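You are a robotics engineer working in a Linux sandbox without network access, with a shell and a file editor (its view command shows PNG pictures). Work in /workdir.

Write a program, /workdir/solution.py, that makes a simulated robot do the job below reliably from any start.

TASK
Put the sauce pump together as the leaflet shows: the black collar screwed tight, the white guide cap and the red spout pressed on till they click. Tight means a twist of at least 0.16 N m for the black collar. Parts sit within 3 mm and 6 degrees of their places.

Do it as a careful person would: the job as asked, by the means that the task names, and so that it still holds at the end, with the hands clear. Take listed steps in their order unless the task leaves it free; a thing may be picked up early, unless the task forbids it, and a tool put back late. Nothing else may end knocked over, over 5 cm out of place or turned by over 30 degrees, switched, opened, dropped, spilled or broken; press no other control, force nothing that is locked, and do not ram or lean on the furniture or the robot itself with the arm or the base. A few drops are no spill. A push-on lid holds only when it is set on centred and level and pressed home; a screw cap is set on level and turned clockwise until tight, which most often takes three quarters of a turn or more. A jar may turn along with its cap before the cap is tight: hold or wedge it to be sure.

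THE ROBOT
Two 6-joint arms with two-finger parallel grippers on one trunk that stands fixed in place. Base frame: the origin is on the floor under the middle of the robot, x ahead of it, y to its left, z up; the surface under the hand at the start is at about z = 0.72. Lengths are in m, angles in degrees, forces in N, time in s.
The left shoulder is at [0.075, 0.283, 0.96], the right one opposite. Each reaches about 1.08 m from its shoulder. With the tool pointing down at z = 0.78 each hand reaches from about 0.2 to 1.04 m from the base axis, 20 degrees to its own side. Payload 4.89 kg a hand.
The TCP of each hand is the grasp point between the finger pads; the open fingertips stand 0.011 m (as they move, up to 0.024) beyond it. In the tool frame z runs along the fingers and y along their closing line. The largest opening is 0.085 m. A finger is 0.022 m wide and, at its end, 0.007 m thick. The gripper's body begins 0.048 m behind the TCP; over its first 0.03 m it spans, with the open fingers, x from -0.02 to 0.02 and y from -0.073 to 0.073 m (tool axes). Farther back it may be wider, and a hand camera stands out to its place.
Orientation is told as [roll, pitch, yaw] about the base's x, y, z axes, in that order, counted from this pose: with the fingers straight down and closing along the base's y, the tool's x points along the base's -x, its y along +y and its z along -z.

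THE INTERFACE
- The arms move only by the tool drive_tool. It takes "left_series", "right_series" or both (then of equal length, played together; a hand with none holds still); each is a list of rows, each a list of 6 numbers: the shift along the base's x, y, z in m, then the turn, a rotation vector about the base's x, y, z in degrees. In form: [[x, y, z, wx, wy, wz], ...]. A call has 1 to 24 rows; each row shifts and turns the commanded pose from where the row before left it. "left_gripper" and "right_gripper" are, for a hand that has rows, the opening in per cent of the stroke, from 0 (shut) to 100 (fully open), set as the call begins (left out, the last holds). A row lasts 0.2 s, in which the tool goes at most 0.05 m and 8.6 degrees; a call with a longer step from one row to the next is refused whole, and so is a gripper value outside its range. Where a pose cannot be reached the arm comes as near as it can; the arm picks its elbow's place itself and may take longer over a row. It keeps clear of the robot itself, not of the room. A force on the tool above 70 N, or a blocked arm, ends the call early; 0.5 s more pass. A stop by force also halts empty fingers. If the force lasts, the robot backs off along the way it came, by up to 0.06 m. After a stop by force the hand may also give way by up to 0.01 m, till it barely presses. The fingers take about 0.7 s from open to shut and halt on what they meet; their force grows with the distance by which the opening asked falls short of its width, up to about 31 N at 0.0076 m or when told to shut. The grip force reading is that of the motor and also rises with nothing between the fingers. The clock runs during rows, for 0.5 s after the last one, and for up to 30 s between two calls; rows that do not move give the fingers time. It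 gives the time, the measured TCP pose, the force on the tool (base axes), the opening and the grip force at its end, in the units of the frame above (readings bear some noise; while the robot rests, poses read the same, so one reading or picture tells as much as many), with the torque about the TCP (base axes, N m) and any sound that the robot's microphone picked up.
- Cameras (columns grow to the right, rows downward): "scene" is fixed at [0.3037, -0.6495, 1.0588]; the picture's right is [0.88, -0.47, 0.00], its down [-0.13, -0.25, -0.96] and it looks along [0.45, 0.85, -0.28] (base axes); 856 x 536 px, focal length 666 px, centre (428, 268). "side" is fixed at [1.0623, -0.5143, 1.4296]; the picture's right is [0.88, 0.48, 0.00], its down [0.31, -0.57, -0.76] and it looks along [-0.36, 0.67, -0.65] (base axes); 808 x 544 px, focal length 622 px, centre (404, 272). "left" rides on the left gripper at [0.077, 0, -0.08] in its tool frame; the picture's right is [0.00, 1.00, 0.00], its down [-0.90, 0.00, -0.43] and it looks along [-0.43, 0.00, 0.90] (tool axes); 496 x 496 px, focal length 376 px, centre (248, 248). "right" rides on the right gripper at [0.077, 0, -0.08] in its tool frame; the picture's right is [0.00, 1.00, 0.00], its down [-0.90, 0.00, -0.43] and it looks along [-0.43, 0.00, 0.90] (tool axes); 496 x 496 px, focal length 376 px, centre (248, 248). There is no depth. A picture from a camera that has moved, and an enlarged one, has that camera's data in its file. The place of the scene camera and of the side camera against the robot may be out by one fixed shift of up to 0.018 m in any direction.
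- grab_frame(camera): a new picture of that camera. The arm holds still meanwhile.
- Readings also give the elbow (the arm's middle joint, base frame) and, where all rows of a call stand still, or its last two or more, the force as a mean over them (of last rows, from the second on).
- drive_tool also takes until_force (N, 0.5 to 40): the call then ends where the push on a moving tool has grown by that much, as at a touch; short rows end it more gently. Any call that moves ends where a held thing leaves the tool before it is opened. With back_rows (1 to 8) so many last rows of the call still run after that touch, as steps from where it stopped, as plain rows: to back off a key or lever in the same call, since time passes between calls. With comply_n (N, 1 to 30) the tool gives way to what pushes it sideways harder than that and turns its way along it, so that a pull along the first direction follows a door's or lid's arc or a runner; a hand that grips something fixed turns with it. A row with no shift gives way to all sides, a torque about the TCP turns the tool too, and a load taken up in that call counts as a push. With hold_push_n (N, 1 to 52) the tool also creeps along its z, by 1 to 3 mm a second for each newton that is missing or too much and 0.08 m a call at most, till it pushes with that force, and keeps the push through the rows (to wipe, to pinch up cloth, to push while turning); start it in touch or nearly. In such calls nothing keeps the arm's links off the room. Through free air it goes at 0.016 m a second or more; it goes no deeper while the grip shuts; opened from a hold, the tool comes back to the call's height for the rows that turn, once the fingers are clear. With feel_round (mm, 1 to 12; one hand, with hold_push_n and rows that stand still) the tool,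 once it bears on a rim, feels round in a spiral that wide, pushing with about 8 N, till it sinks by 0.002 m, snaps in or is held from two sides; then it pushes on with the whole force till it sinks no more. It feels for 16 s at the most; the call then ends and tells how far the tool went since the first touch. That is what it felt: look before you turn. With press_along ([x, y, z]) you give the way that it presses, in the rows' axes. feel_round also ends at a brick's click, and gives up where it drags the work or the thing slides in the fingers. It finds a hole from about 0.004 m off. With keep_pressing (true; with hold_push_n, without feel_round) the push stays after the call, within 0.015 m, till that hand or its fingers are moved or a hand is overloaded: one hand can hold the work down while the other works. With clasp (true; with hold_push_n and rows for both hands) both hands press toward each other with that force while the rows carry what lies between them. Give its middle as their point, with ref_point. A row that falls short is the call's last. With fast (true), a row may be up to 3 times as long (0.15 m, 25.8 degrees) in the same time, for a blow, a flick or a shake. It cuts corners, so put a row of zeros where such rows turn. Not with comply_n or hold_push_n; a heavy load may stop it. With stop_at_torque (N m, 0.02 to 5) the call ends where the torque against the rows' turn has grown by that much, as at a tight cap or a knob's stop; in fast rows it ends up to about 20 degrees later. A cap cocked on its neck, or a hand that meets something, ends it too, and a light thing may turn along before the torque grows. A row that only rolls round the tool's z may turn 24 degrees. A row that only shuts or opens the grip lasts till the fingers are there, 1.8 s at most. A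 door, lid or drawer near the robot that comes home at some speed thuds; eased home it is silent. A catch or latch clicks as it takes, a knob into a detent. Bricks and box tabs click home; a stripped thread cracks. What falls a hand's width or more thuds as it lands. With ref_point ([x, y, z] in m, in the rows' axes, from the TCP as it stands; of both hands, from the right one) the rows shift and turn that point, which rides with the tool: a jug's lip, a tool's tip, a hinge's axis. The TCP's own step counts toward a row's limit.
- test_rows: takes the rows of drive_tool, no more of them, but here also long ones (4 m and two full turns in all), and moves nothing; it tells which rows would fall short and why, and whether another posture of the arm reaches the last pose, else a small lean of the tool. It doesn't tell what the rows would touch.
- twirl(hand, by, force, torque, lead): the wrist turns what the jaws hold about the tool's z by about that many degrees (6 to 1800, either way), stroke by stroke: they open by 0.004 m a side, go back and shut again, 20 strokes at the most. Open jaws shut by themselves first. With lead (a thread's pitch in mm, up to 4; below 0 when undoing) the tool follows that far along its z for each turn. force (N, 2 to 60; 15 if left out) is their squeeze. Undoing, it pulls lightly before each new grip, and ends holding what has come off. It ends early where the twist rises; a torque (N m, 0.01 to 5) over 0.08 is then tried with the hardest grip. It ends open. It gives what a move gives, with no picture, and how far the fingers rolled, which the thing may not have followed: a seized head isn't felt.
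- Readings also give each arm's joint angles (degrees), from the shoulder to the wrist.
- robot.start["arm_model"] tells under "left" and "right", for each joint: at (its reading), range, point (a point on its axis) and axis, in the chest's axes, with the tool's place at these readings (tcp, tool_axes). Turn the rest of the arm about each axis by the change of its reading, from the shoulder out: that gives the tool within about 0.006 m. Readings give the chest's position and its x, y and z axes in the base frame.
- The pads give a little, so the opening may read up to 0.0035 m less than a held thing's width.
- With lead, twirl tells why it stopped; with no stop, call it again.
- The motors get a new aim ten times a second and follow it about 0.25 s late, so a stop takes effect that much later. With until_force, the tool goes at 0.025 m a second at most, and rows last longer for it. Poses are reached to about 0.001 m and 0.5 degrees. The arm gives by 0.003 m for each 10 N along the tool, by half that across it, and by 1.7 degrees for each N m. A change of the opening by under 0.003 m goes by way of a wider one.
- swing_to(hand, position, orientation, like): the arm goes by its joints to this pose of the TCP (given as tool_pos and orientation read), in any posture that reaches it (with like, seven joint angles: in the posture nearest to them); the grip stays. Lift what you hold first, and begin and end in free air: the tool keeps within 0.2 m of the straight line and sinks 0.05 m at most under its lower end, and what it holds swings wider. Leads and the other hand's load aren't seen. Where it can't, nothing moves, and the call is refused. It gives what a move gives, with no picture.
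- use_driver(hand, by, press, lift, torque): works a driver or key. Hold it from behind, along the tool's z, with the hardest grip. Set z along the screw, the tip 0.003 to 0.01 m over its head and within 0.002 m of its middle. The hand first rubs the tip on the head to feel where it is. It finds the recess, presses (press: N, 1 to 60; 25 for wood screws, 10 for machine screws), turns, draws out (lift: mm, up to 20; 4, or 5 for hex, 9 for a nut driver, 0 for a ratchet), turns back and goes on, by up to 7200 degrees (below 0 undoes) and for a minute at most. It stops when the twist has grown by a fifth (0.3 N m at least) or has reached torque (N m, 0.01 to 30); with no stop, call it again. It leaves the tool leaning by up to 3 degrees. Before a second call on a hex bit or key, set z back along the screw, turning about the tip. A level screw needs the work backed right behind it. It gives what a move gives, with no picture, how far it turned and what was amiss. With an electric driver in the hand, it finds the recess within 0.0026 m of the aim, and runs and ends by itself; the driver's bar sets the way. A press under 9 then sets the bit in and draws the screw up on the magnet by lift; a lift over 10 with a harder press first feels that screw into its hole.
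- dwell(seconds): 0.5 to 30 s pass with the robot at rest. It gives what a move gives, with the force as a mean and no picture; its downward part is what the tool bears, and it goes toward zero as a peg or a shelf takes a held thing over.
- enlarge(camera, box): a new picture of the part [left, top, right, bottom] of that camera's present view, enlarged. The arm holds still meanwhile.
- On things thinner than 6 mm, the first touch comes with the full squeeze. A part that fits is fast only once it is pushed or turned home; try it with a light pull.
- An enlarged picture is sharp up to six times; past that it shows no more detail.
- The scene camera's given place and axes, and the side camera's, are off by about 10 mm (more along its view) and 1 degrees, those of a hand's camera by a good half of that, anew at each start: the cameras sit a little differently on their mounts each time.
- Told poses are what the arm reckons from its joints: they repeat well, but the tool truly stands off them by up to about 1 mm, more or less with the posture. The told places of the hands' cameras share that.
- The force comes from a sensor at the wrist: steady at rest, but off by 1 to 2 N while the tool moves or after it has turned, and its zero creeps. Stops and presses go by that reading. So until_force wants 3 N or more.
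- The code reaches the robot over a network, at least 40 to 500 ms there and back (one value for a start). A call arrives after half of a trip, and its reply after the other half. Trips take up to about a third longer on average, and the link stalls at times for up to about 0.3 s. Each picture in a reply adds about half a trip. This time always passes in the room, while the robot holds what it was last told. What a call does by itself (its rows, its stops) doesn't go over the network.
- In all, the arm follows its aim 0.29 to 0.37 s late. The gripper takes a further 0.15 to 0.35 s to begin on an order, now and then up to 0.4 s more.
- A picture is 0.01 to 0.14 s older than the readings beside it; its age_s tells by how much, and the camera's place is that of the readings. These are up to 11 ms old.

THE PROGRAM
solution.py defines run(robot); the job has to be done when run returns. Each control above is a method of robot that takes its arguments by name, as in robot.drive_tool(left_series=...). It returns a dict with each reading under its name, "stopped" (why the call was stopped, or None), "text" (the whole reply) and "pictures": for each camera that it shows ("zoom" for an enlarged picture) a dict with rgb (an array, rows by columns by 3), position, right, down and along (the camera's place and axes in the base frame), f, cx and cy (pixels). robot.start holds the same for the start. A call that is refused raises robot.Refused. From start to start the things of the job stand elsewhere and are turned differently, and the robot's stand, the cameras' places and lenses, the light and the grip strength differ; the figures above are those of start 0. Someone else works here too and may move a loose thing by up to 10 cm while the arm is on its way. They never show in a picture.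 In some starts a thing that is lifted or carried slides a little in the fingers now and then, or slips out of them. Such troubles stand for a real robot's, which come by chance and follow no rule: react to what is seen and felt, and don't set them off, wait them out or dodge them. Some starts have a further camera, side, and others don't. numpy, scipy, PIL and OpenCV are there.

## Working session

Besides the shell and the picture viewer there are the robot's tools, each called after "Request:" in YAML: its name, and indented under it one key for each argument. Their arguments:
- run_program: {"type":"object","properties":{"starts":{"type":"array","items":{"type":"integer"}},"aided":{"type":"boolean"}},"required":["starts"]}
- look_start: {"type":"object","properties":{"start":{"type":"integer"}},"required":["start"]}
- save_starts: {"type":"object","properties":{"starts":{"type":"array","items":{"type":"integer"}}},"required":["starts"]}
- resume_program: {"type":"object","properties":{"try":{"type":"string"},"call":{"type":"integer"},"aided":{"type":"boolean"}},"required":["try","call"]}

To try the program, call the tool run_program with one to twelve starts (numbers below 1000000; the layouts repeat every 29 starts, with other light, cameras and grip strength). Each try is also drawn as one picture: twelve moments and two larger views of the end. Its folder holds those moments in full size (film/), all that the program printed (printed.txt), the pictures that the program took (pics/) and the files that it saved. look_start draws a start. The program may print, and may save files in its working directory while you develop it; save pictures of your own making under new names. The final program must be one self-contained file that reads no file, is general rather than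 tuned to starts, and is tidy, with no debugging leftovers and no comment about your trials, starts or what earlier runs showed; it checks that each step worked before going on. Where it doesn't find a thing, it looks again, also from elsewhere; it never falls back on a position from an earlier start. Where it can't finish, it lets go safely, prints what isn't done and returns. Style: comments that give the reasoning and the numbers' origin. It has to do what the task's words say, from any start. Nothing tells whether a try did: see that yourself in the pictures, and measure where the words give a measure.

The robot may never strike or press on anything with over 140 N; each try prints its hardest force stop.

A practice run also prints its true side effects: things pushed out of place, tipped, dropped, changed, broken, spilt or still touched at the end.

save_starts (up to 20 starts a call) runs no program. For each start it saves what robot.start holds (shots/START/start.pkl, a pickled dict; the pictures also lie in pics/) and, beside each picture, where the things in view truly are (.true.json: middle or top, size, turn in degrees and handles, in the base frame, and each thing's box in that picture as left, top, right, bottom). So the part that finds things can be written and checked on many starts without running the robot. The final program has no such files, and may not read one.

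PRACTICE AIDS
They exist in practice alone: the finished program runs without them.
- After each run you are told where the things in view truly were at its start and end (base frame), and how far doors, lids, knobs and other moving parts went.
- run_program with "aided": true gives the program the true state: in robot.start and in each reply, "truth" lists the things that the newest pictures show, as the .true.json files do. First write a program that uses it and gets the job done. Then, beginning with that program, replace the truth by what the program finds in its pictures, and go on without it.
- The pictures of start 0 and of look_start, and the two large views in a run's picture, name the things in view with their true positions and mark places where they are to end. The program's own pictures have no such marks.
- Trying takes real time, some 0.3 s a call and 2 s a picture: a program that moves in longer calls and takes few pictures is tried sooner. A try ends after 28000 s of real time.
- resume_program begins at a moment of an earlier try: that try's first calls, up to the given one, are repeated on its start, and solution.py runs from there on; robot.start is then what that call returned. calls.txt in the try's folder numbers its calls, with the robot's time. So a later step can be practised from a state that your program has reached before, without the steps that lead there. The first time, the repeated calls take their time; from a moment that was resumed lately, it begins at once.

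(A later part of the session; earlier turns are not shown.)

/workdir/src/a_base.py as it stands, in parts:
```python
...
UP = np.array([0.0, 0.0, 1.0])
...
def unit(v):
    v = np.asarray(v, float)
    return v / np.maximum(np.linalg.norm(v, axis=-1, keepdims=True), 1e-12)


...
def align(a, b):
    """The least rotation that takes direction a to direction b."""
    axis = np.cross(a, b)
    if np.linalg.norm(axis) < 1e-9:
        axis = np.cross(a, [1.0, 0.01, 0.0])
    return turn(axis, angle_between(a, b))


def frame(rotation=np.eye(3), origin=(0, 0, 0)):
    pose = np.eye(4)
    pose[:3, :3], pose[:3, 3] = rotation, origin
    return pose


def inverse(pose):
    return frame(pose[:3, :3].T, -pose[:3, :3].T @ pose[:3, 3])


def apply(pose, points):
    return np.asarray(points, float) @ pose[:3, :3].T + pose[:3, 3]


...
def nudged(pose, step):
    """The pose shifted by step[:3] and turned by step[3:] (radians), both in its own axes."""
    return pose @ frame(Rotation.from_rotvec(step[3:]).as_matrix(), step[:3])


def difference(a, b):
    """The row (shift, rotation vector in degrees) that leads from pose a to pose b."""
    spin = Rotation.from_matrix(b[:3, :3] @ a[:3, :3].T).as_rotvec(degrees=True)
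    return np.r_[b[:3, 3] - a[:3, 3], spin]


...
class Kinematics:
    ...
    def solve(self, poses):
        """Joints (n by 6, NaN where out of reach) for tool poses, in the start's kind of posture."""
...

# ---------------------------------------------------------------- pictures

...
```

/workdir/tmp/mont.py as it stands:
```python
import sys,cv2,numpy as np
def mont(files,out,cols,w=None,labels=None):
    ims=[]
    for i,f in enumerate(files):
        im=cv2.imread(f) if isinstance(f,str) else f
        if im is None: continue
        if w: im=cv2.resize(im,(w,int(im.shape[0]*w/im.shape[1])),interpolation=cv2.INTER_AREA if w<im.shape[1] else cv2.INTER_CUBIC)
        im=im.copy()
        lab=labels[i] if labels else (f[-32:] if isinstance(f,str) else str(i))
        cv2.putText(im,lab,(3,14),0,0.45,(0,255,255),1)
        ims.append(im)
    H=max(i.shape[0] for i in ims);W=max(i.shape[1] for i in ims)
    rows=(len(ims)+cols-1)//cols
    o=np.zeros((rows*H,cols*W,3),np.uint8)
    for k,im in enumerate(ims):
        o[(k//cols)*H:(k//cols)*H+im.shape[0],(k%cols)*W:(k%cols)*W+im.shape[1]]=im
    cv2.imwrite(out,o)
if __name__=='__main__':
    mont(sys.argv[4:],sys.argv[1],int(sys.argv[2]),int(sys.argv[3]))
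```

```bash
cd /workdir; cat > tmp/ba.py <<'E'
exec(open('src/a_base.py').read())
import pickle,sys
from scipy.optimize import least_squares
np.set_printoptions(precision=2,suppress=True,linewidth=150)
def load(s):
    D=pickle.load(open(f'data/s{s}.pkl','rb'))
    for v in D['views']:
        p=v['pic'];p['rgb']=cv2.imdecode(p['rgb'],1)
        v['told']=frame(Rotation.from_matrix(np.array([p['right'],p['down'],p['along']]).T).as_matrix(),p['position'])
    return D
def ba(s):
    D=load(s);V=[v for v in D['views'] if v['kind']=='survey']
    sift=cv2.SIFT_create(contrastThreshold=0.015)
    mask=np.full((496,496),255,np.uint8);mask[295:,:135]=0;mask[295:,361:]=0
    for v in V:
        k,d=sift.detectAndCompute(cv2.cvtColor(v['pic']['rgb'],cv2.COLOR_RGB2GRAY),mask)
        uv=np.array([x.pt for x in k])+0.5-0.25
        v['ray']=unit(np.c_[(uv-248)/376,np.ones(len(uv))]);v['d']=d
    M=[]
    bf=cv2.BFMatcher()
    for i,a in enumerate(V):
        for j,b in enumerate(V[:i]):
            m=[(x.queryIdx,x.trainIdx) for x,y in bf.knnMatch(a['d'],b['d'],k=2) if x.distance<0.75*y.distance]
            if m: m=np.array(m);M.append((i,j,a['ray'][m[:,0]],b['ray'][m[:,1]]))
    def res(x,M,z=False):
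        P=[nudged(v['told'],x[:6] if v['hand']=='left' else x[6:]) for v in V];o=[]
        for i,j,a,b in M:
            a=a@P[i][:3,:3].T;b=b@P[j][:3,:3].T;t=unit(P[j][:3,3]-P[i][:3,3])
            e=np.cross(a,b)@t/np.sqrt(np.sum(np.cross(a,t)**2+np.cross(b,t)**2,1))*376
            if z:
                n=np.cross(a,b);d=np.sum(np.cross(P[j][:3,3]-P[i][:3,3],b)*n,1)/np.sum(n*n,1)
                Z=(P[i][:3,3]+a*d[:,None])[:,2];e=np.where((d>0.1)&(Z>-0.2)&(Z<1.0),e,99)
            o.append(e)
        return o
    x=np.zeros(12);sig=np.tile([.005]*3+[.01]*3,2)
    for gate,sc in((20,3),(6,1),(2,0.4)):
        m=[(i,j,a[abs(e)<gate],b[abs(e)<gate]) for (i,j,a,b),e in zip(M,res(x,M,True))]
        r=least_squares(lambda x:np.r_[np.concatenate(res(x,m)),x/sig*0.4],x,loss='cauchy',f_scale=sc,x_scale=sig);x=r.x
    sd=np.sqrt(np.diag(np.linalg.inv(r.jac.T@r.jac)))*0.4
    u=np.tile([1000]*3+[57.3]*3,2)
    print(s,len(r.fun),'%.2f'%np.median(abs(r.fun)),x*u,'sd',(sd*u)[:6])
    return x
if __name__=='__main__':
    out={s:ba(s) for s in range(20)};pickle.dump(out,open('data/ba.pkl','wb'))
E
python3 tmp/ba.py
```

```text
0 413 0.40 [ 0.57 -3.79  4.1   0.32 -0.21  0.03  2.16  0.39  1.87  0.    0.22 -0.25] sd [0.78 0.83 0.84 0.09 0.09 0.03]
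1 415 0.29 [-3.17  7.12  9.26  0.33 -0.46  0.38  0.12  1.25  1.05  0.25  0.14  0.06] sd [0.5  0.69 0.86 0.06 0.05 0.03]
2 562 0.37 [  3.26  -4.19 -11.44   0.32   0.14  -0.5   -2.18  -4.29   2.11  -0.49  -0.2   -0.07] sd [0.6  0.57 0.86 0.05 0.06 0.03]
3 330 0.43 [-4.3   5.53  3.8   0.76 -0.16  0.52 -0.78 -2.48  1.36 -0.94  0.25 -0.81] sd [0.6  1.   0.93 0.11 0.08 0.04]
4 640 0.33 [-2.31  1.91 -2.73  0.51  0.31  0.49 -4.43  1.47 -2.32  0.32  0.13  0.68] sd [0.23 0.51 0.74 0.04 0.02 0.03]
5 559 0.39 [-2.13 -5.15 -7.47  0.24 -0.18  0.71 -3.66 -0.56 14.27  0.   -0.76  0.2 ] sd [0.58 0.66 0.86 0.05 0.06 0.03]
6 575 0.37 [ -1.78 -10.07  -5.75  -0.37   0.08  -0.34   9.82  -4.23   4.54  -0.02   0.33  -0.11] sd [0.68 0.77 0.74 0.07 0.07 0.03]
7 592 0.39 [ -2.55   0.54   2.69   0.49   0.    -0.29  -3.99  -2.51 -15.28   0.01  -0.27  -0.12] sd [0.31 0.49 0.73 0.05 0.03 0.04]
8 383 0.41 [-11.7    7.6    2.7    0.39   0.29  -0.51  -3.62  -1.37  -0.75  -0.04  -0.22   0.14] sd [0.67 0.7  0.81 0.07 0.08 0.04]
9 571 0.32 [ 0.99 -4.61  2.91  0.13 -0.56 -0.23  0.28 -5.87  8.67  0.16  0.55  0.31] sd [0.22 0.47 0.82 0.04 0.02 0.03]
10 545 0.24 [ 5.57  0.08  0.46 -0.02  0.01  0.33  9.85 -2.46 -9.39  0.11  0.1   0.02] sd [0.55 0.55 0.92 0.04 0.05 0.03]
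11 382 0.48 [  1.89   2.58  -4.35  -0.06  -0.71  -0.81 -10.59   2.74  15.97   0.03   1.56  -0.39] sd [0.71 0.81 0.91 0.09 0.08 0.05]
12 500 0.35 [-6.57  5.06 10.21  0.17 -0.45 -0.35 -0.3   2.05  4.15 -0.7  -0.01  0.06] sd [0.27 0.67 0.85 0.05 0.02 0.03]
13 346 0.41 [-1.34 -4.2  -9.14  0.93 -0.32  0.16 -7.39 -6.61 -3.93  0.1   0.96 -0.32] sd [0.7  0.83 1.01 0.08 0.08 0.04]
14 524 0.39 [ 6.35  1.59 -3.86  0.32 -0.34  0.27  3.91 -2.67  9.33 -0.19  0.38  0.04] sd [0.82 0.73 1.03 0.07 0.08 0.03]
15 541 0.26 [-1.52 -7.52 -2.85  0.47  0.53  0.14  1.01 -3.1  12.55  0.02 -0.16  0.08] sd [0.35 0.44 0.69 0.04 0.03 0.03]
16 486 0.27 [ 2.15 -2.69 13.01 -0.35  0.32 -0.15  1.07  0.15 -0.68 -0.1   0.65 -0.73] sd [0.28 0.8  1.02 0.05 0.02 0.03]
17 408 0.37 [ -0.17   4.39 -15.35  -0.04  -0.13  -0.22  -2.63   1.81   3.88  -0.72  -0.26  -0.41] sd [0.45 0.79 0.8  0.09 0.05 0.04]
18 567 0.29 [-1.11 -2.15  6.56  0.22  0.08 -0.5   0.71 -4.69 -8.03  0.19 -0.45  0.24] sd [0.47 0.56 0.75 0.05 0.05 0.03]
19 545 0.32 [-3.24  1.1  14.87  0.56  0.05 -0.37 -0.04  4.65 -0.15  0.36 -0.36 -0.53] sd [0.75 0.72 1.03 0.06 0.07 0.04]
```

```bash
cd /workdir; python3 - <<'E'
s=open('src/a_base.py').read()
s=s[:s.index('# ---------------------------------------------------------------- pictures')].rstrip()+'\n'
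open('src/a_base.py','w').write(s)
E
cat > src/b_solids.py <<'E'


# ---------------------------------------------------------------- shapes

class Tube:
    """A tube or cylinder about the z axis of its own frame."""

    def __init__(self, radius, z0, z1, bore=0.0, at=np.eye(4)):
        self.radius, self.z0, self.z1, self.bore, self.at = radius, z0, z1, bore, at
        self.middle = apply(at, [0, 0, (z0 + z1) / 2])
        self.extent = np.hypot(radius, (z1 - z0) / 2)

    def distance(self, points):
        p = apply(inverse(self.at), points)
        r = np.hypot(p[..., 0], p[..., 1])
        across = np.maximum(r - self.radius, self.bore - r) if self.bore else r - self.radius
        along = np.maximum(self.z0 - p[..., 2], p[..., 2] - self.z1)
        return np.hypot(np.maximum(across, 0), np.maximum(along, 0)) + np.minimum(np.maximum(across, along), 0)

    def hides(self, points, eye, grow):
        p = apply(inverse(self.at), points)
        ray = apply(inverse(self.at), eye) - p + 1e-12
        t = np.sort([(self.z0 - grow - p[:, 2]) / ray[:, 2], (self.z1 + grow - p[:, 2]) / ray[:, 2]], 0)
        t0, t1 = np.maximum(t[0], 0), np.minimum(t[1], 1)
        nearest = np.clip(-np.sum(p[:, :2] * ray[:, :2], 1) / np.sum(ray[:, :2] ** 2, 1), t0, t1)
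        r0, r1, least = (np.linalg.norm(p[:, :2] + s[:, None] * ray[:, :2], axis=1) for s in (t0, t1, nearest))
        return (t0 < t1) & (least < self.radius + grow) & (np.maximum(r0, r1) > (self.bore - grow) * (self.bore > 0))

    def corners(self):
        return apply(self.at, np.vstack([circle(self.radius, z, 24)[0] for z in (self.z0, self.z1)]))


class Box:
    """A box between two corners in its own frame."""

    def __init__(self, low, high, at=np.eye(4)):
        self.half = np.abs(np.subtract(high, low)) / 2
        self.at = at @ frame(origin=np.add(low, high) / 2)
        self.middle, self.extent = self.at[:3, 3], np.linalg.norm(self.half)

    def distance(self, points):
        d = np.abs(apply(inverse(self.at), points)) - self.half
        return np.linalg.norm(np.maximum(d, 0), axis=-1) + np.minimum(d.max(-1), 0)

    def hides(self, points, eye, grow):
        p = apply(inverse(self.at), points)
        ray = apply(inverse(self.at), eye) - p + 1e-12
        t = np.sort([(-self.half - grow - p) / ray, (self.half + grow - p) / ray], 0)
        return np.maximum(t[0].max(1), 0) < np.minimum(t[1].min(1), 1)

    def corners(self):
        return apply(self.at, (np.indices((2, 2, 2)).reshape(3, 8).T * 2 - 1) * self.half)


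def circle(radius, z, count, centre=(0, 0)):
    """Points and tangents of a level circle."""
    a = (np.arange(count) + 0.5) * 2 * np.pi / count
    return (np.c_[centre[0] + radius * np.cos(a), centre[1] + radius * np.sin(a), np.full(count, z)],
            np.c_[-np.sin(a), np.cos(a), np.zeros(count)])


def segment(a, b, count):
    a, b = np.asarray(a, float), np.asarray(b, float)
    return a + np.outer((np.arange(count) + 0.5) / count, b - a), np.tile(unit(b - a), (count, 1))


def rectangle(x0, x1, y0, y1, z):
    corners = [(x0, y0, z), (x1, y0, z), (x1, y1, z), (x0, y1, z)]
    return list(zip(corners, corners[1:] + corners[:1]))


class Shape:
    """A rigid thing: solids that take up room, and the edges that a camera sees of it.

    circles are (radius, z) or (radius, z, centre); lines are (a, b); rods are (a, b, radius) and
    show as two outlines; a ball is (centre, radius)."""

    def __init__(self, solids, circles=(), lines=(), rods=(), ball=None):
        self.solids, self.circles, self.lines, self.rods, self.ball = solids, circles, lines, rods, ball
        corners = np.vstack([s.corners() for s in solids])
        self.corners = corners
        self.middle = (corners.min(0) + corners.max(0)) / 2
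        self.extent = np.linalg.norm(corners - self.middle, axis=1).max()

    def distance(self, points):
        return np.min([s.distance(points) for s in self.solids], 0)

    def hides(self, points, eye, grow=0.0):
        return np.any([s.hides(points, eye, grow) for s in self.solids], 0)

    def edges(self, eye, pitch):
        """Points and tangents, about pitch apart, of the edges that can be seen from eye."""
        def count(length):
            return int(np.ceil(length / pitch))

        found = [circle(c[0], c[1], max(12, count(2 * np.pi * c[0])), *c[2:]) for c in self.circles]
        found += [segment(a, b, count(np.linalg.norm(np.subtract(a, b)))) for a, b in self.lines]
        for a, b, radius in self.rods:
            axis = unit(np.subtract(b, a))
            out = eye - a - axis * ((eye - a) @ axis)
            sine = radius / np.linalg.norm(out)
            for side in (-1, 1) if sine < 0.9 else ():
                shift = radius * (sine * unit(out) + side * np.sqrt(1 - sine ** 2) * np.cross(axis, unit(out)))
                found.append(segment(a + shift, b + shift, count(np.linalg.norm(np.subtract(a, b)))))
        if self.ball:
            centre, radius = self.ball
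            points, tangents = circle(radius, 0, max(16, count(2 * np.pi * radius)))
            facing = align(UP, eye - centre).T
            return points @ facing + centre, tangents @ facing
        points, tangents = (np.vstack(part) for part in zip(*found))
        seen = ~self.hides(points, eye, -0.0003)
        return points[seen], tangents[seen]
E
cat > src/c_views.py <<'E'


# ---------------------------------------------------------------- pictures

# The hand cameras' nominal place in the tool frame: its columns are right, down and along.
MOUNT = frame(np.array([[0, 1, 0], [-0.9026, 0, -0.4305], [-0.4305, 0, 0.9026]]).T, [0.077, 0, -0.08])
PICTURE, FOCAL = 496, 376.0


def look_up(image, uv):
    """The image's values at pixel places uv (any shape by 2); zero outside of it."""
    flat = (uv.reshape(-1, 2) - 0.5).astype(np.float32)
    padded = np.resize(flat, (-(-len(flat) // 1024) or 1, 1024, 2))
    values = cv2.remap(image, padded, None, cv2.INTER_LINEAR)
    return values.reshape(-1, *image.shape[2:])[:len(flat)].reshape(uv.shape[:-1] + image.shape[2:])


class View:
    """One picture of a hand camera, with the camera's true place and what stands in its way."""

    def __init__(self, picture, mount, blockers=()):
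        axes = Rotation.from_matrix(np.array([picture[k] for k in ("right", "down", "along")]).T).as_matrix()
        self.tool = frame(axes, picture["position"]) @ inverse(MOUNT)
        self.pose = self.tool @ mount
        self.eye = self.pose[:3, 3]
        self.rgb = picture["rgb"]
        self.size = np.array(self.rgb.shape[1::-1])
        self.f, self.centre = picture["f"], np.array([picture["cx"], picture["cy"]])
        self.blockers = [(shape, self.tool @ at) for shape, at in blockers]
        # Edges are measured in log brightness, which makes them alike in light and in shade.
        self.smooth = cv2.GaussianBlur(np.log(self.rgb.astype(np.float32) + 25), (0, 0), 0.9)
        self._grain = {}

    def project(self, points):
        p = apply(inverse(self.pose), points)
        return self.centre + self.f * p[..., :2] / np.maximum(p[..., 2:], 1e-3)

    def rays(self, uv):
        uv = np.asarray(uv, float)
        return np.concatenate([(uv - self.centre) / self.f, np.ones_like(uv[..., :1])], -1) @ self.pose[:3, :3].T

    def on_level(self, uv, z):
        rays = self.rays(uv)
        return self.eye + rays * ((z - self.eye[2]) / rays[..., 2:])

    def scale(self, point):
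        """Pixels to the metre at this point."""
        return self.f / max((point - self.eye) @ self.pose[:3, 2], 0.02)

    def sees(self, points, others=(), border=3):
        """Which points lie in the picture and behind none of the others, (shape, pose) each."""
        uv = self.project(points)
        seen = np.all((uv > border) & (uv < self.size - border), -1)
        for grow, things in ((0.002, self.blockers), (-0.0003, others)):
            for shape, pose in things:
                if seen.any():
                    back = inverse(pose)
                    seen[seen] = ~shape.hides(apply(back, points[seen]), apply(back, self.eye), grow)
        return seen

    def outline(self, shape, pose, pixels, others=()):
        """A shape's visible edge points, some pixels apart: in its frame, and their picture normals."""
        pitch = pixels / self.scale(apply(pose, shape.middle))
        points, tangents = shape.edges(apply(inverse(pose), self.eye), pitch)
        way = self.project(apply(pose, points + 1e-4 * tangents)) - self.project(apply(pose, points))
        seen = self.sees(apply(pose, points), others)
        return points[seen], unit(way[seen])[:, ::-1] * [1, -1]

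    def grain(self, blur):
        """How clearly, and which way, an edge runs at each pixel: cosine and sine of twice its angle."""
        blur = round(blur * 2) / 2
        if blur not in self._grain:
            dx, dy = (cv2.Sobel(self.smooth, -1, *d, scale=1 / 8) for d in ((1, 0), (0, 1)))
            xx, yy, xy = (dx * dx).sum(2), (dy * dy).sum(2), (dx * dy).sum(2)
            field = np.dstack([xx - yy, 2 * xy]) / (xx + yy + 0.04 ** 2)[..., None]
            self._grain[blur] = cv2.GaussianBlur(field, (0, 0), blur) if blur else field
        return self._grain[blur]

    def edge_match(self, uv, normals, blur=0.0):
        """From -1 to 1: how well the picture's edges at uv agree with these normals."""
        double = np.c_[normals[:, 0] ** 2 - normals[:, 1] ** 2, 2 * normals[:, 0] * normals[:, 1]]
        return np.sum(look_up(self.grain(blur), uv) * double, -1)

    def find_edges(self, uv, normals, reach):
        """For each point, the offset along its normal to the likeliest edge nearby, and its clearness."""
        steps = np.arange(-int(reach) - 3, int(reach) + 4)
        along = uv[:, None, None] + steps[None, :, None, None] * normals[:, None, None]
        along = along + np.array([-1.5, 0, 1.5])[:, None] * (normals[:, ::-1] * [1, -1])[:, None, None]
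        colours = look_up(self.smooth, np.clip(along, 0.5, self.size - 0.5)).mean(2)
        slope = np.linalg.norm(colours[:, 2:] - colours[:, :-2], axis=2) / 2
        before, here, after = slope[:, :-2], slope[:, 1:-1], slope[:, 2:]
        clear = here ** 2 / (here ** 2 + 0.04 ** 2) * ((here >= before) & (here > after))
        offset = steps[2:-2] + 0.5 * (before - after) / np.minimum(before - 2 * here + after, -1e-9)
        best = np.argmax(clear * here ** 0.3 * np.exp(-np.clip(offset / reach, -9, 9) ** 2), 1)
        rows = np.arange(len(uv))
        return np.clip(offset[rows, best], -reach - 2, reach + 2), clear[rows, best]


def fit_pose(shape, pose, views, freedom, reach, others=(), expected=None):
    """Moves a shape until its edges lie on those of the pictures.

    freedom holds the standard deviations of the three shifts (m) and three turns (degrees) about
    the expected pose, in the shape's axes; reach is how far (m) edges are first sought.
    Returns the pose and the share of the shape's visible edges that the pictures bear out."""
    expected = pose if expected is None else expected
    stiffness = 1 / np.maximum(np.r_[freedom[:3], np.radians(freedom[3:])], 1e-7)
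    share = 0.0
    for shrink in (1, 1, 0.7, 0.5, 0.35, 0.25, 0.15, 0.1):
        slopes, offsets, weights, widths = [], [], [], []
        for view in views:
            points, normals = view.outline(shape, pose, 4, others)
            if len(points) < 4:
                continue
            uv = view.project(apply(pose, points))
            pixels = max(reach * shrink * view.scale(apply(pose, shape.middle)), 1.8)
            offset, clear = view.find_edges(uv, normals, pixels)
            moved = [view.project(apply(nudged(pose, step), points)) for step in np.eye(6) * 1e-5]
            slopes.append(np.sum((np.array(moved) - uv) * normals, 2).T / 1e-5)
            offsets.append(offset)
            weights.append(clear)
            widths.append(np.full(len(uv), pixels / 2.5))
        if not slopes:
            return pose, 0.0
        slope, offset, clear, width = (np.concatenate(x) for x in (slopes, offsets, weights, widths))
        gap = inverse(pose) @ expected
        pull = np.r_[gap[:3, 3], Rotation.from_matrix(gap[:3, :3]).as_rotvec()]
        step = np.zeros(6)
        for _ in range(4):
            # Neighbouring edge points err alike, so each counts as a measurement of only 3 pixels.
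            weight = clear / (1 + ((offset - slope @ step) / width) ** 2) ** 2 / np.maximum(width, 3) ** 2
            step = np.linalg.solve(slope.T @ (slope * weight[:, None]) + np.diag(stiffness ** 2),
                                   slope.T @ (offset * weight) + stiffness ** 2 * pull)
        pose = nudged(pose, step)
        share = float(np.mean(clear * (np.abs(offset - slope @ step) < np.maximum(width * 1.5, 1.2))))
    return pose, share
E
cat > tmp/dev.py <<'E'
import glob,pickle,sys,time
for f in sorted(glob.glob('/workdir/src/*.py')): exec(compile(open(f).read(),f,'exec'))
sys.path.insert(0,'/workdir/tmp')
from mont import mont
np.set_printoptions(precision=2,suppress=True,linewidth=170)
def load(s):
    D=pickle.load(open(f'/workdir/data/s{s}.pkl','rb'))
    for v in D['views']: v['pic']['rgb']=cv2.imdecode(v['pic']['rgb'],1)
    return D
def draw(view,things,up=1,pix=4,others=()):
    im=cv2.resize(np.ascontiguousarray(view.rgb[...,::-1]),None,fx=up,fy=up,interpolation=cv2.INTER_CUBIC)
    for shape,pose in things:
        p,n=view.outline(shape,pose,pix,[o for o in others if o[0] is not shape])
        for u in view.project(apply(pose,p)):
            cv2.circle(im,tuple(int(round((x*up-0.5)*16)) for x in u),12,(255,0,255),-1,cv2.LINE_AA,4)
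    return im
E
cat > tmp/t1.py <<'E'
exec(open('tmp/dev.py').read())
BA=pickle.load(open('data/ba.pkl','rb'))
def pads(P):
    lines=[]
    tip,rear=P['tip'],P['rear']
    for s in(-1,1):
        def L(x0,y0,z0,x1,y1,z1):
            lines.append(((x0,s*(y0+P['toe']*z0),z0),(x1,s*(y1+P['toe']*z1),z1)))
        L(.011,P['yo'],tip-.006,.011,P['yo'],rear+.002)
        L(.011,P['ym'],tip-.006,.011,P['ym'],rear+.002)
        L(P['xf'],P['yi'],tip-.006,P['xf'],P['yi'],rear+.002)
        L(-.005,P['yi'],tip,.005,P['yi'],tip)
        L(.0095,P['yi']+.001,P['zc'],.0095,P['yo']-.001,P['zc'])
        L(.011,P['ym']+.0005,rear,.011,P['yo']-.0005,rear)
    return Shape([Box((-1e-3,)*3,(1e-3,)*3)],lines=lines)
P=dict(tip=.011,rear=-.0265,toe=0,yo=.0501,ym=.0441,yi=.0426,xf=-.011,zc=.0095)
if __name__=='__main__':
  ims=[]
  for s in(0,4):
    D=load(s)
    F=[v for v in D['views'] if v['kind']=='fingers' and v['hand']=='left' and v['opening']>.08]
    m=nudged(MOUNT,BA[s][:6]);V=[View(v['pic'],m) for v in F]
    ims+=[draw(v,[(pads(P),v.tool)],1.5) for v in V]
  mont(ims,'tmp/m1.png',2)
E
python3 tmp/t1.py
```

```text
(no output)
```

View /workdir/tmp/m1.png

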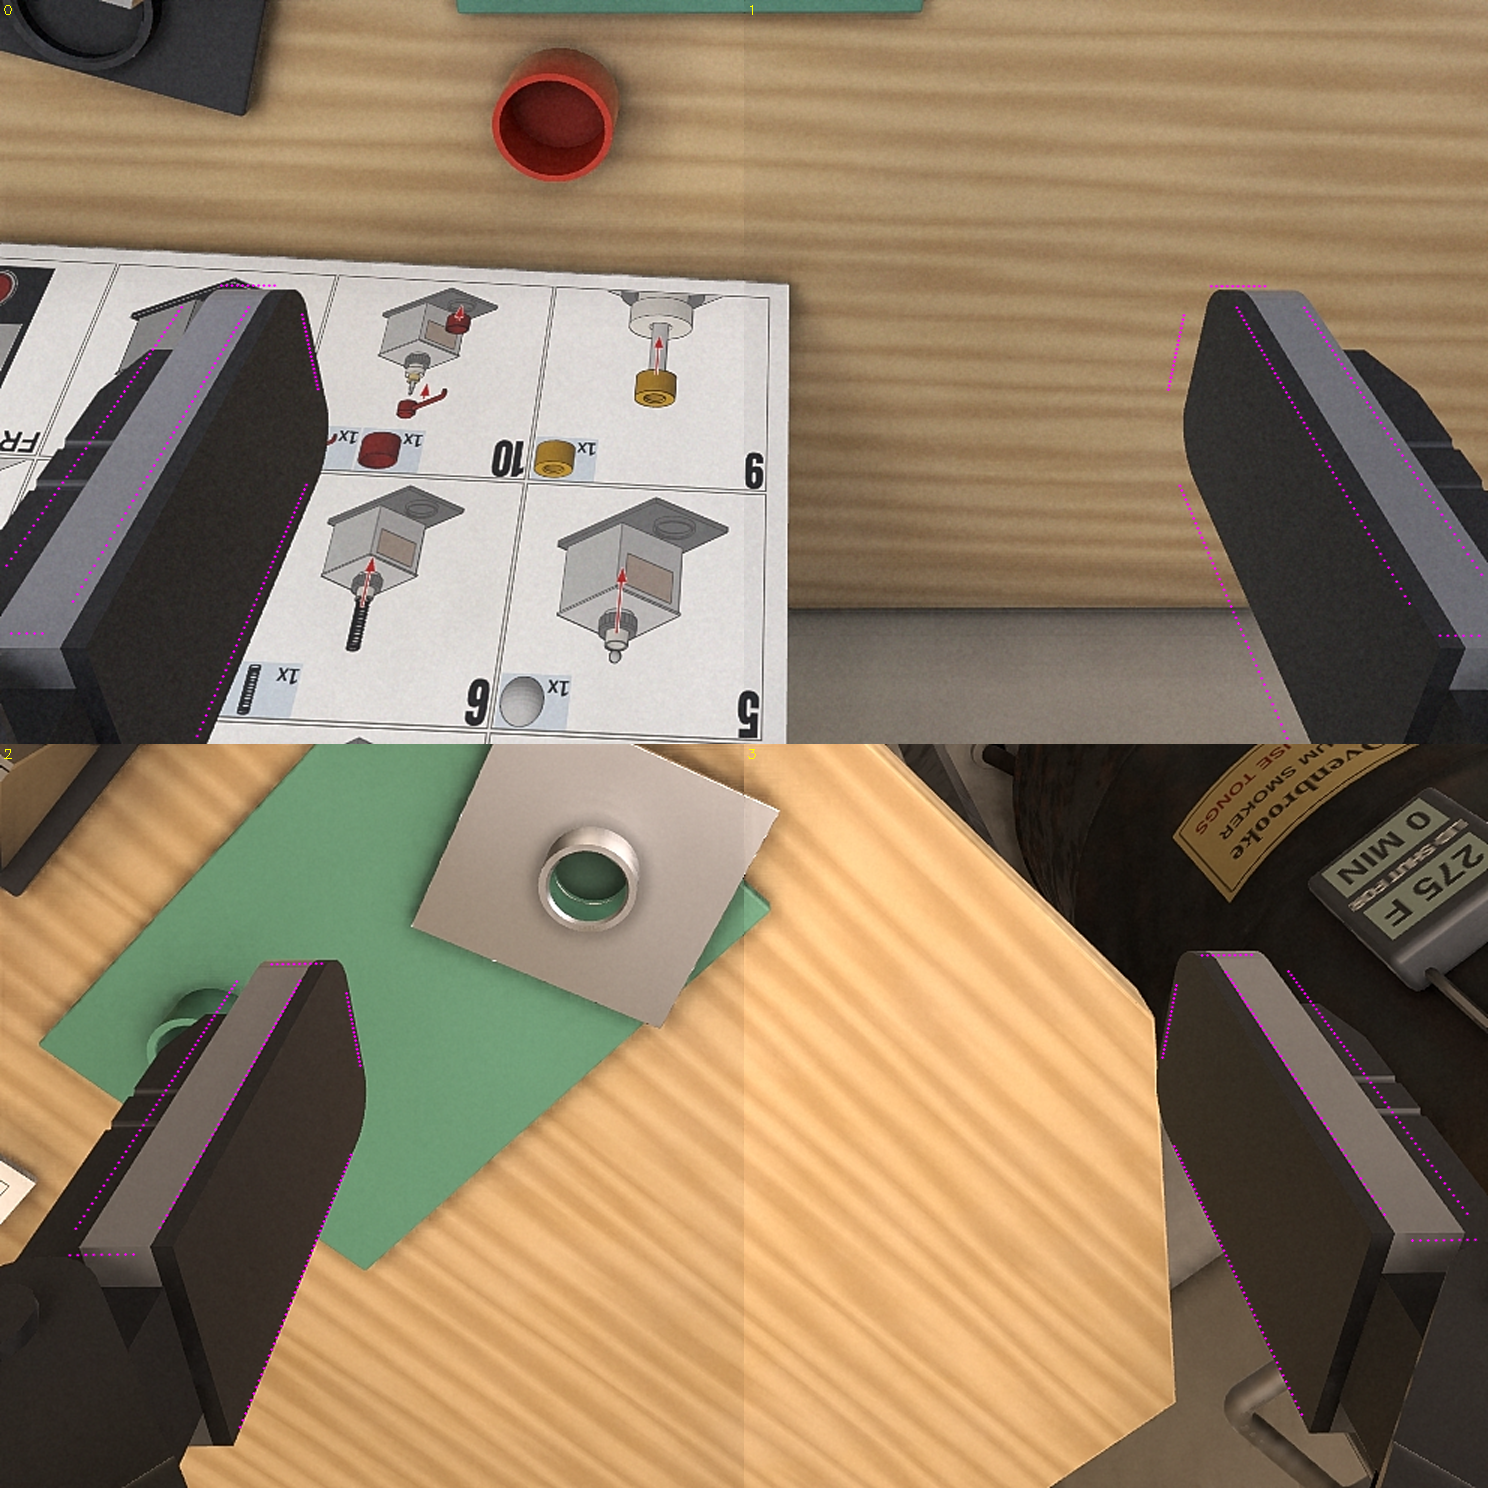

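```bash
cd /workdir; cat >> src/c_views.py <<'E'


def lattice(step, x, y, z=0.0):
    """Shifts on a grid of this step, out to x, y and z either way."""
    ticks = [np.arange(-int(half / step + 1e-6), int(half / step + 1e-6) + 1) * step for half in (x, y, z)]
    return np.stack(np.meshgrid(*ticks, indexing="ij"), -1).reshape(-1, 3)


def match_shifts(shape, pose, shifts, views, step, others=()):
    """How well the shape's edges match the pictures at each shift of a grid with this step."""
    total, count = np.zeros(len(shifts)), 1e-9
    for view in views:
        scale = view.scale(apply(pose, shape.middle))
        points, normals = view.outline(shape, pose, max(4, scale * shape.extent / 12), others)
        if len(points):
            blur = 0.35 * step * scale
            uv = view.project(apply(pose, points)[None] + shifts[:, None])
            total += view.edge_match(uv, normals, blur).sum(1) * np.hypot(1, blur / 2)
            count += len(points)
    return total / count


def best_apart(scores, places, apart, count):
    """Indices of the best scores whose places lie apart from each other."""
    scores, chosen = np.array(scores, float), []
    while len(chosen) < count and np.isfinite(scores).any():
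        chosen.append(int(np.argmax(scores)))
        scores[np.linalg.norm(places - places[chosen[-1]], axis=1) < apart] = -np.inf
    return chosen
E
cat >> tmp/dev.py <<'E'
def fit_dims(make,P,free,inst,sig=0.001,reach=0.001,rounds=3,verbose=True):
    """inst: list of dict(views,pose,freedom,expected,others)"""
    P=dict(P);P0=dict(P)
    for it in range(rounds):
        sh=make(P);shs=[make({**P,k:P[k]+1e-7}) for k in free]
        H=np.eye(len(free))/sig**2;g=np.array([P0[k]-P[k] for k in free])/sig**2;shares=[]
        for I in inst:
            I['pose'],I['share']=fit_pose(sh,I['pose'],I['views'],I['freedom'],reach,I.get('others',()),I['expected']);pose=I['pose'];shares.append(I['share'])
            J=[];r=[];w=[]
            for v in I['views']:
                pitch=4/v.scale(apply(pose,sh.middle));eye=apply(inverse(pose),v.eye)
                p,t=sh.edges(eye,pitch);pp=[s.edges(eye,pitch)[0] for s in shs]
                if any(len(x)!=len(p) for x in pp) or not len(p): continue
                uv=v.project(apply(pose,p));n=unit(v.project(apply(pose,p+1e-4*t))-uv)[:,::-1]*[1,-1]
                ok=v.sees(apply(pose,p),I.get('others',()));px=max(1.8,reach*(0.8 if it<rounds-1 else .4)*v.scale(apply(pose,sh.middle)))
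                o,c=v.find_edges(uv,n,px)
                J.append(np.c_[np.array([np.sum((v.project(apply(pose,x))-uv)*n,1)/1e-7 for x in pp]).T,np.array([np.sum((v.project(apply(nudged(pose,s),p))-uv)*n,1)/1e-6 for s in np.eye(6)*1e-6]).T]);r.append(o);w.append(c*ok/(1+(o/px*1.5)**2)**2/9)
            if not J: continue
            J,r,w=np.vstack(J),np.concatenate(r),np.concatenate(w);k=len(free)
            A=J.T@(J*w[:,None]);b=J.T@(r*w);st=1/np.maximum(np.r_[I['freedom'][:3],np.radians(I['freedom'][3:])],1e-7)**2
            gap=inverse(pose)@I['expected'];A[k:,k:]+=np.diag(st);b[k:]+=st*np.r_[gap[:3,3],Rotation.from_matrix(gap[:3,:3]).as_rotvec()]
            S=A[:k,k:]@np.linalg.inv(A[k:,k:]);H+=A[:k,:k]-S@A[k:,:k];g+=b[:k]-S@b[k:]
        d=np.linalg.solve(H,g)
        for k,x in zip(free,d): P[k]+=x
        if verbose and it in(0,rounds-2,rounds-1): print(it,{k:round(P[k]*1000,2) for k in free},'share %.2f min %.2f'%(np.median(shares),min(shares)))
    return P
E
cat > tmp/t2.py <<'E'
exec(open('tmp/dev.py').read())
BA=pickle.load(open('data/ba.pkl','rb'))
def pads(P):
    lines=[]
    tip,rear=P['tip'],P['rear']
    for s in(-1,1):
        def L(x0,y0,z0,x1,y1,z1):
            lines.append(((x0,s*(y0+P['toe']*z0*30),z0),(x1,s*(y1+P['toe']*z1*30),z1)))
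        L(.011,P['yo'],.005,.011,P['yo'],-.025)
        L(.011,P['ym'],.005,.011,P['ym'],-.025)
        L(P['xf'],P['yi'],.005,P['xf'],P['yi'],-.025)
        L(-.005,P['yi'],tip,.005,P['yi'],tip)
        L(.0095,.0435,P['zc'],.0095,.048,P['zc'])
        L(.011,.0446,rear,.011,.048,rear)
    return Shape([Box((-1e-3,)*3,(1e-3,)*3)],lines=lines)
P=dict(tip=.011,rear=-.0265,toe=0,yo=.0487,ym=.0441,yi=.0426,xf=-.011,zc=.0095)
inst=[]
for s in range(20):
    D=load(s)
    for k,h in enumerate(('left','right')):
        F=[v for v in D['views'] if v['kind']=='fingers' and v['hand']==h and v['opening']>.08]
        m=nudged(MOUNT,BA[s][6*k:6*k+6]);V=[View(v['pic'],m) for v in F]
        for v in V: v.pose=m;v.eye=m[:3,3]
        sh=pads(P);g=lattice(.001,.005,.005,.005)
        pose=frame(origin=g[np.argmax(match_shifts(sh,np.eye(4),g,V,.001))])
        inst.append(dict(views=V,pose=pose,expected=np.eye(4),freedom=[.002]*3+[.15]*3,m=m,s=s,h=h))
P=fit_dims(pads,P,['tip','rear','toe','yo','ym','zc','xf'],inst,rounds=5)
for I in inst: I['freedom']=[.01]*3+[1]*3;I['pose'],I['share']=fit_pose(pads(P),I['pose'],I['views'],I['freedom'],.0005,expected=np.eye(4))
E=np.array([difference(np.eye(4),I['pose'])*[1000,1000,1000,1,1,1] for I in inst])
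print(np.median(E,0),E.std(0),np.sort([I['share'] for I in inst]))
print(np.median(E[::2],0),np.median(E[1::2],0))
E
python3 tmp/t2.py
```

```text
0 {'tip': np.float64(11.29), 'rear': np.float64(-26.16), 'toe': np.float64(-0.02), 'yo': np.float64(49.1), 'ym': np.float64(44.07), 'zc': np.float64(9.86), 'xf': np.float64(-11.0)} share 0.71 min 0.38
3 {'tip': np.float64(11.29), 'rear': np.float64(-26.16), 'toe': np.float64(-0.02), 'yo': np.float64(49.13), 'ym': np.float64(44.07), 'zc': np.float64(9.86), 'xf': np.float64(-11.0)} share 0.97 min 0.27
4 {'tip': np.float64(11.29), 'rear': np.float64(-26.15), 'toe': np.float64(-0.02), 'yo': np.float64(49.13), 'ym': np.float64(44.07), 'zc': np.float64(9.87), 'xf': np.float64(-11.0)} share 0.97 min 0.27
[ 0.2  -0.15  0.41 -0.03 -0.01 -0.03] [1.29 1.4  1.88 0.16 0.13 0.14] [0.35 0.46 0.95 0.95 0.95 0.95 0.96 0.96 0.96 0.96 0.96 0.96 0.97 0.97 0.97 0.97 0.97 0.97 0.97 0.97 0.97 0.97 0.97 0.97 0.97 0.97 0.98 0.98 0.98 0.98 0.98 0.98 0.98
 0.98 0.98 0.98 0.98 0.98 0.99 0.99]
[ 0.09 -0.32  0.31 -0.01 -0.02 -0.02] [ 0.21 -0.11  0.83 -0.06 -0.   -0.05]
```

```bash
cd /workdir; cat >> src/c_views.py <<'E'


def pad_edges():
    """The straight edges of the wide open finger pads, in the tool frame (measured on zoomed pictures)."""
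    one = [((0.011, 0.0491, 0.005), (0.011, 0.0491, -0.025)), ((0.011, 0.0441, 0.005), (0.011, 0.0441, -0.025)),
           ((-0.011, 0.0426, 0.005), (-0.011, 0.0426, -0.025)), ((-0.005, 0.0426, 0.0113), (0.005, 0.0426, 0.0113)),
           ((0.0095, 0.0435, 0.00987), (0.0095, 0.048, 0.00987)), ((0.011, 0.0446, -0.02615), (0.011, 0.048, -0.02615))]
    return Shape([Box((0, 0, 0), (1e-3, 1e-3, 1e-3))], lines=one + [np.multiply(line, (1, -1, 1)) for line in one])


def measure_mount(pictures):
    """Where a hand camera truly sits on its tool, from pictures of its open fingers, and how sure that is."""
    views = [View(picture, MOUNT) for picture in pictures]
    for view in views:
        view.pose, view.eye = MOUNT, MOUNT[:3, 3]
    pads, shifts, fits = pad_edges(), lattice(0.002, 0.022, 0.022, 0.022), []
    for k in best_apart(match_shifts(pads, np.eye(4), shifts, views, 0.002), shifts, 0.003, 6):
        fits.append(fit_pose(pads, frame(origin=shifts[k]), views, [0.01] * 3 + [1] * 3, 0.0015))
        if fits[-1][1] > 0.9:
            break
    pose, share = max(fits, key=lambda fit: fit[1])
    return inverse(pose) @ MOUNT, share
E
cat > tmp/t3.py <<'E'
exec(open('tmp/dev.py').read())
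M={};t=time.time()
for s in range(20):
    D=load(s)
    for h in ('left','right'):
        M[s,h],sh=measure_mount([v['pic'] for v in D['views'] if v['kind']=='fingers' and v['hand']==h and v['opening']>.08])
        print('%.2f'%sh,end=' ')
print(time.time()-t)
pickle.dump(M,open('data/mounts.pkl','wb'))
E
python3 tmp/t3.py
cat >> tmp/dev.py <<'E'
import os
if os.path.exists('/workdir/data/mounts.pkl'): MOUNTS=pickle.load(open('/workdir/data/mounts.pkl','rb'))
FING=[(Shape([Box((-.013,s*.042,-.06),(.013,s*.07,.0115)) for s in(-1,1)]),np.eye(4))]
def views(D,s,kind):
    return [View(v['pic'],MOUNTS[s,v['hand']],FING) for v in D['views'] if v['kind']==kind]
E
cat > tmp/t4.py <<'E'
exec(open('tmp/dev.py').read())
ims=[]
for s,k,n in((3,'sauce pot',0),(16,'sauce pot',1),(3,'square pot lid',0),(16,'pump barrel',0),(13,'pump barrel',0),(16,'red spout',0),(16,'blue piston',0),(16,'black collar',0),(16,'return spring',0),(14,'blue piston',0),(14,'return spring',0),(16,'red spout',1)):
    V=views(load(s),s,k)
    if V: ims.append(V[min(n,len(V)-1)].rgb[...,::-1])
mont(ims,'tmp/m1.png',4)
E
python3 tmp/t4.py
```

```text
0.98 0.96 0.96 0.95 0.98 0.96 0.98 0.97 0.98 0.97 0.98 0.98 0.97 0.96 0.97 0.97 0.97 0.95 0.95 0.98 0.98 0.96 0.96 0.96 0.56 0.98 0.97 0.97 0.97 0.57 0.97 0.99 0.98 0.98 0.97 0.50 0.98 0.95 0.98 0.97 44.002665281295776
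```

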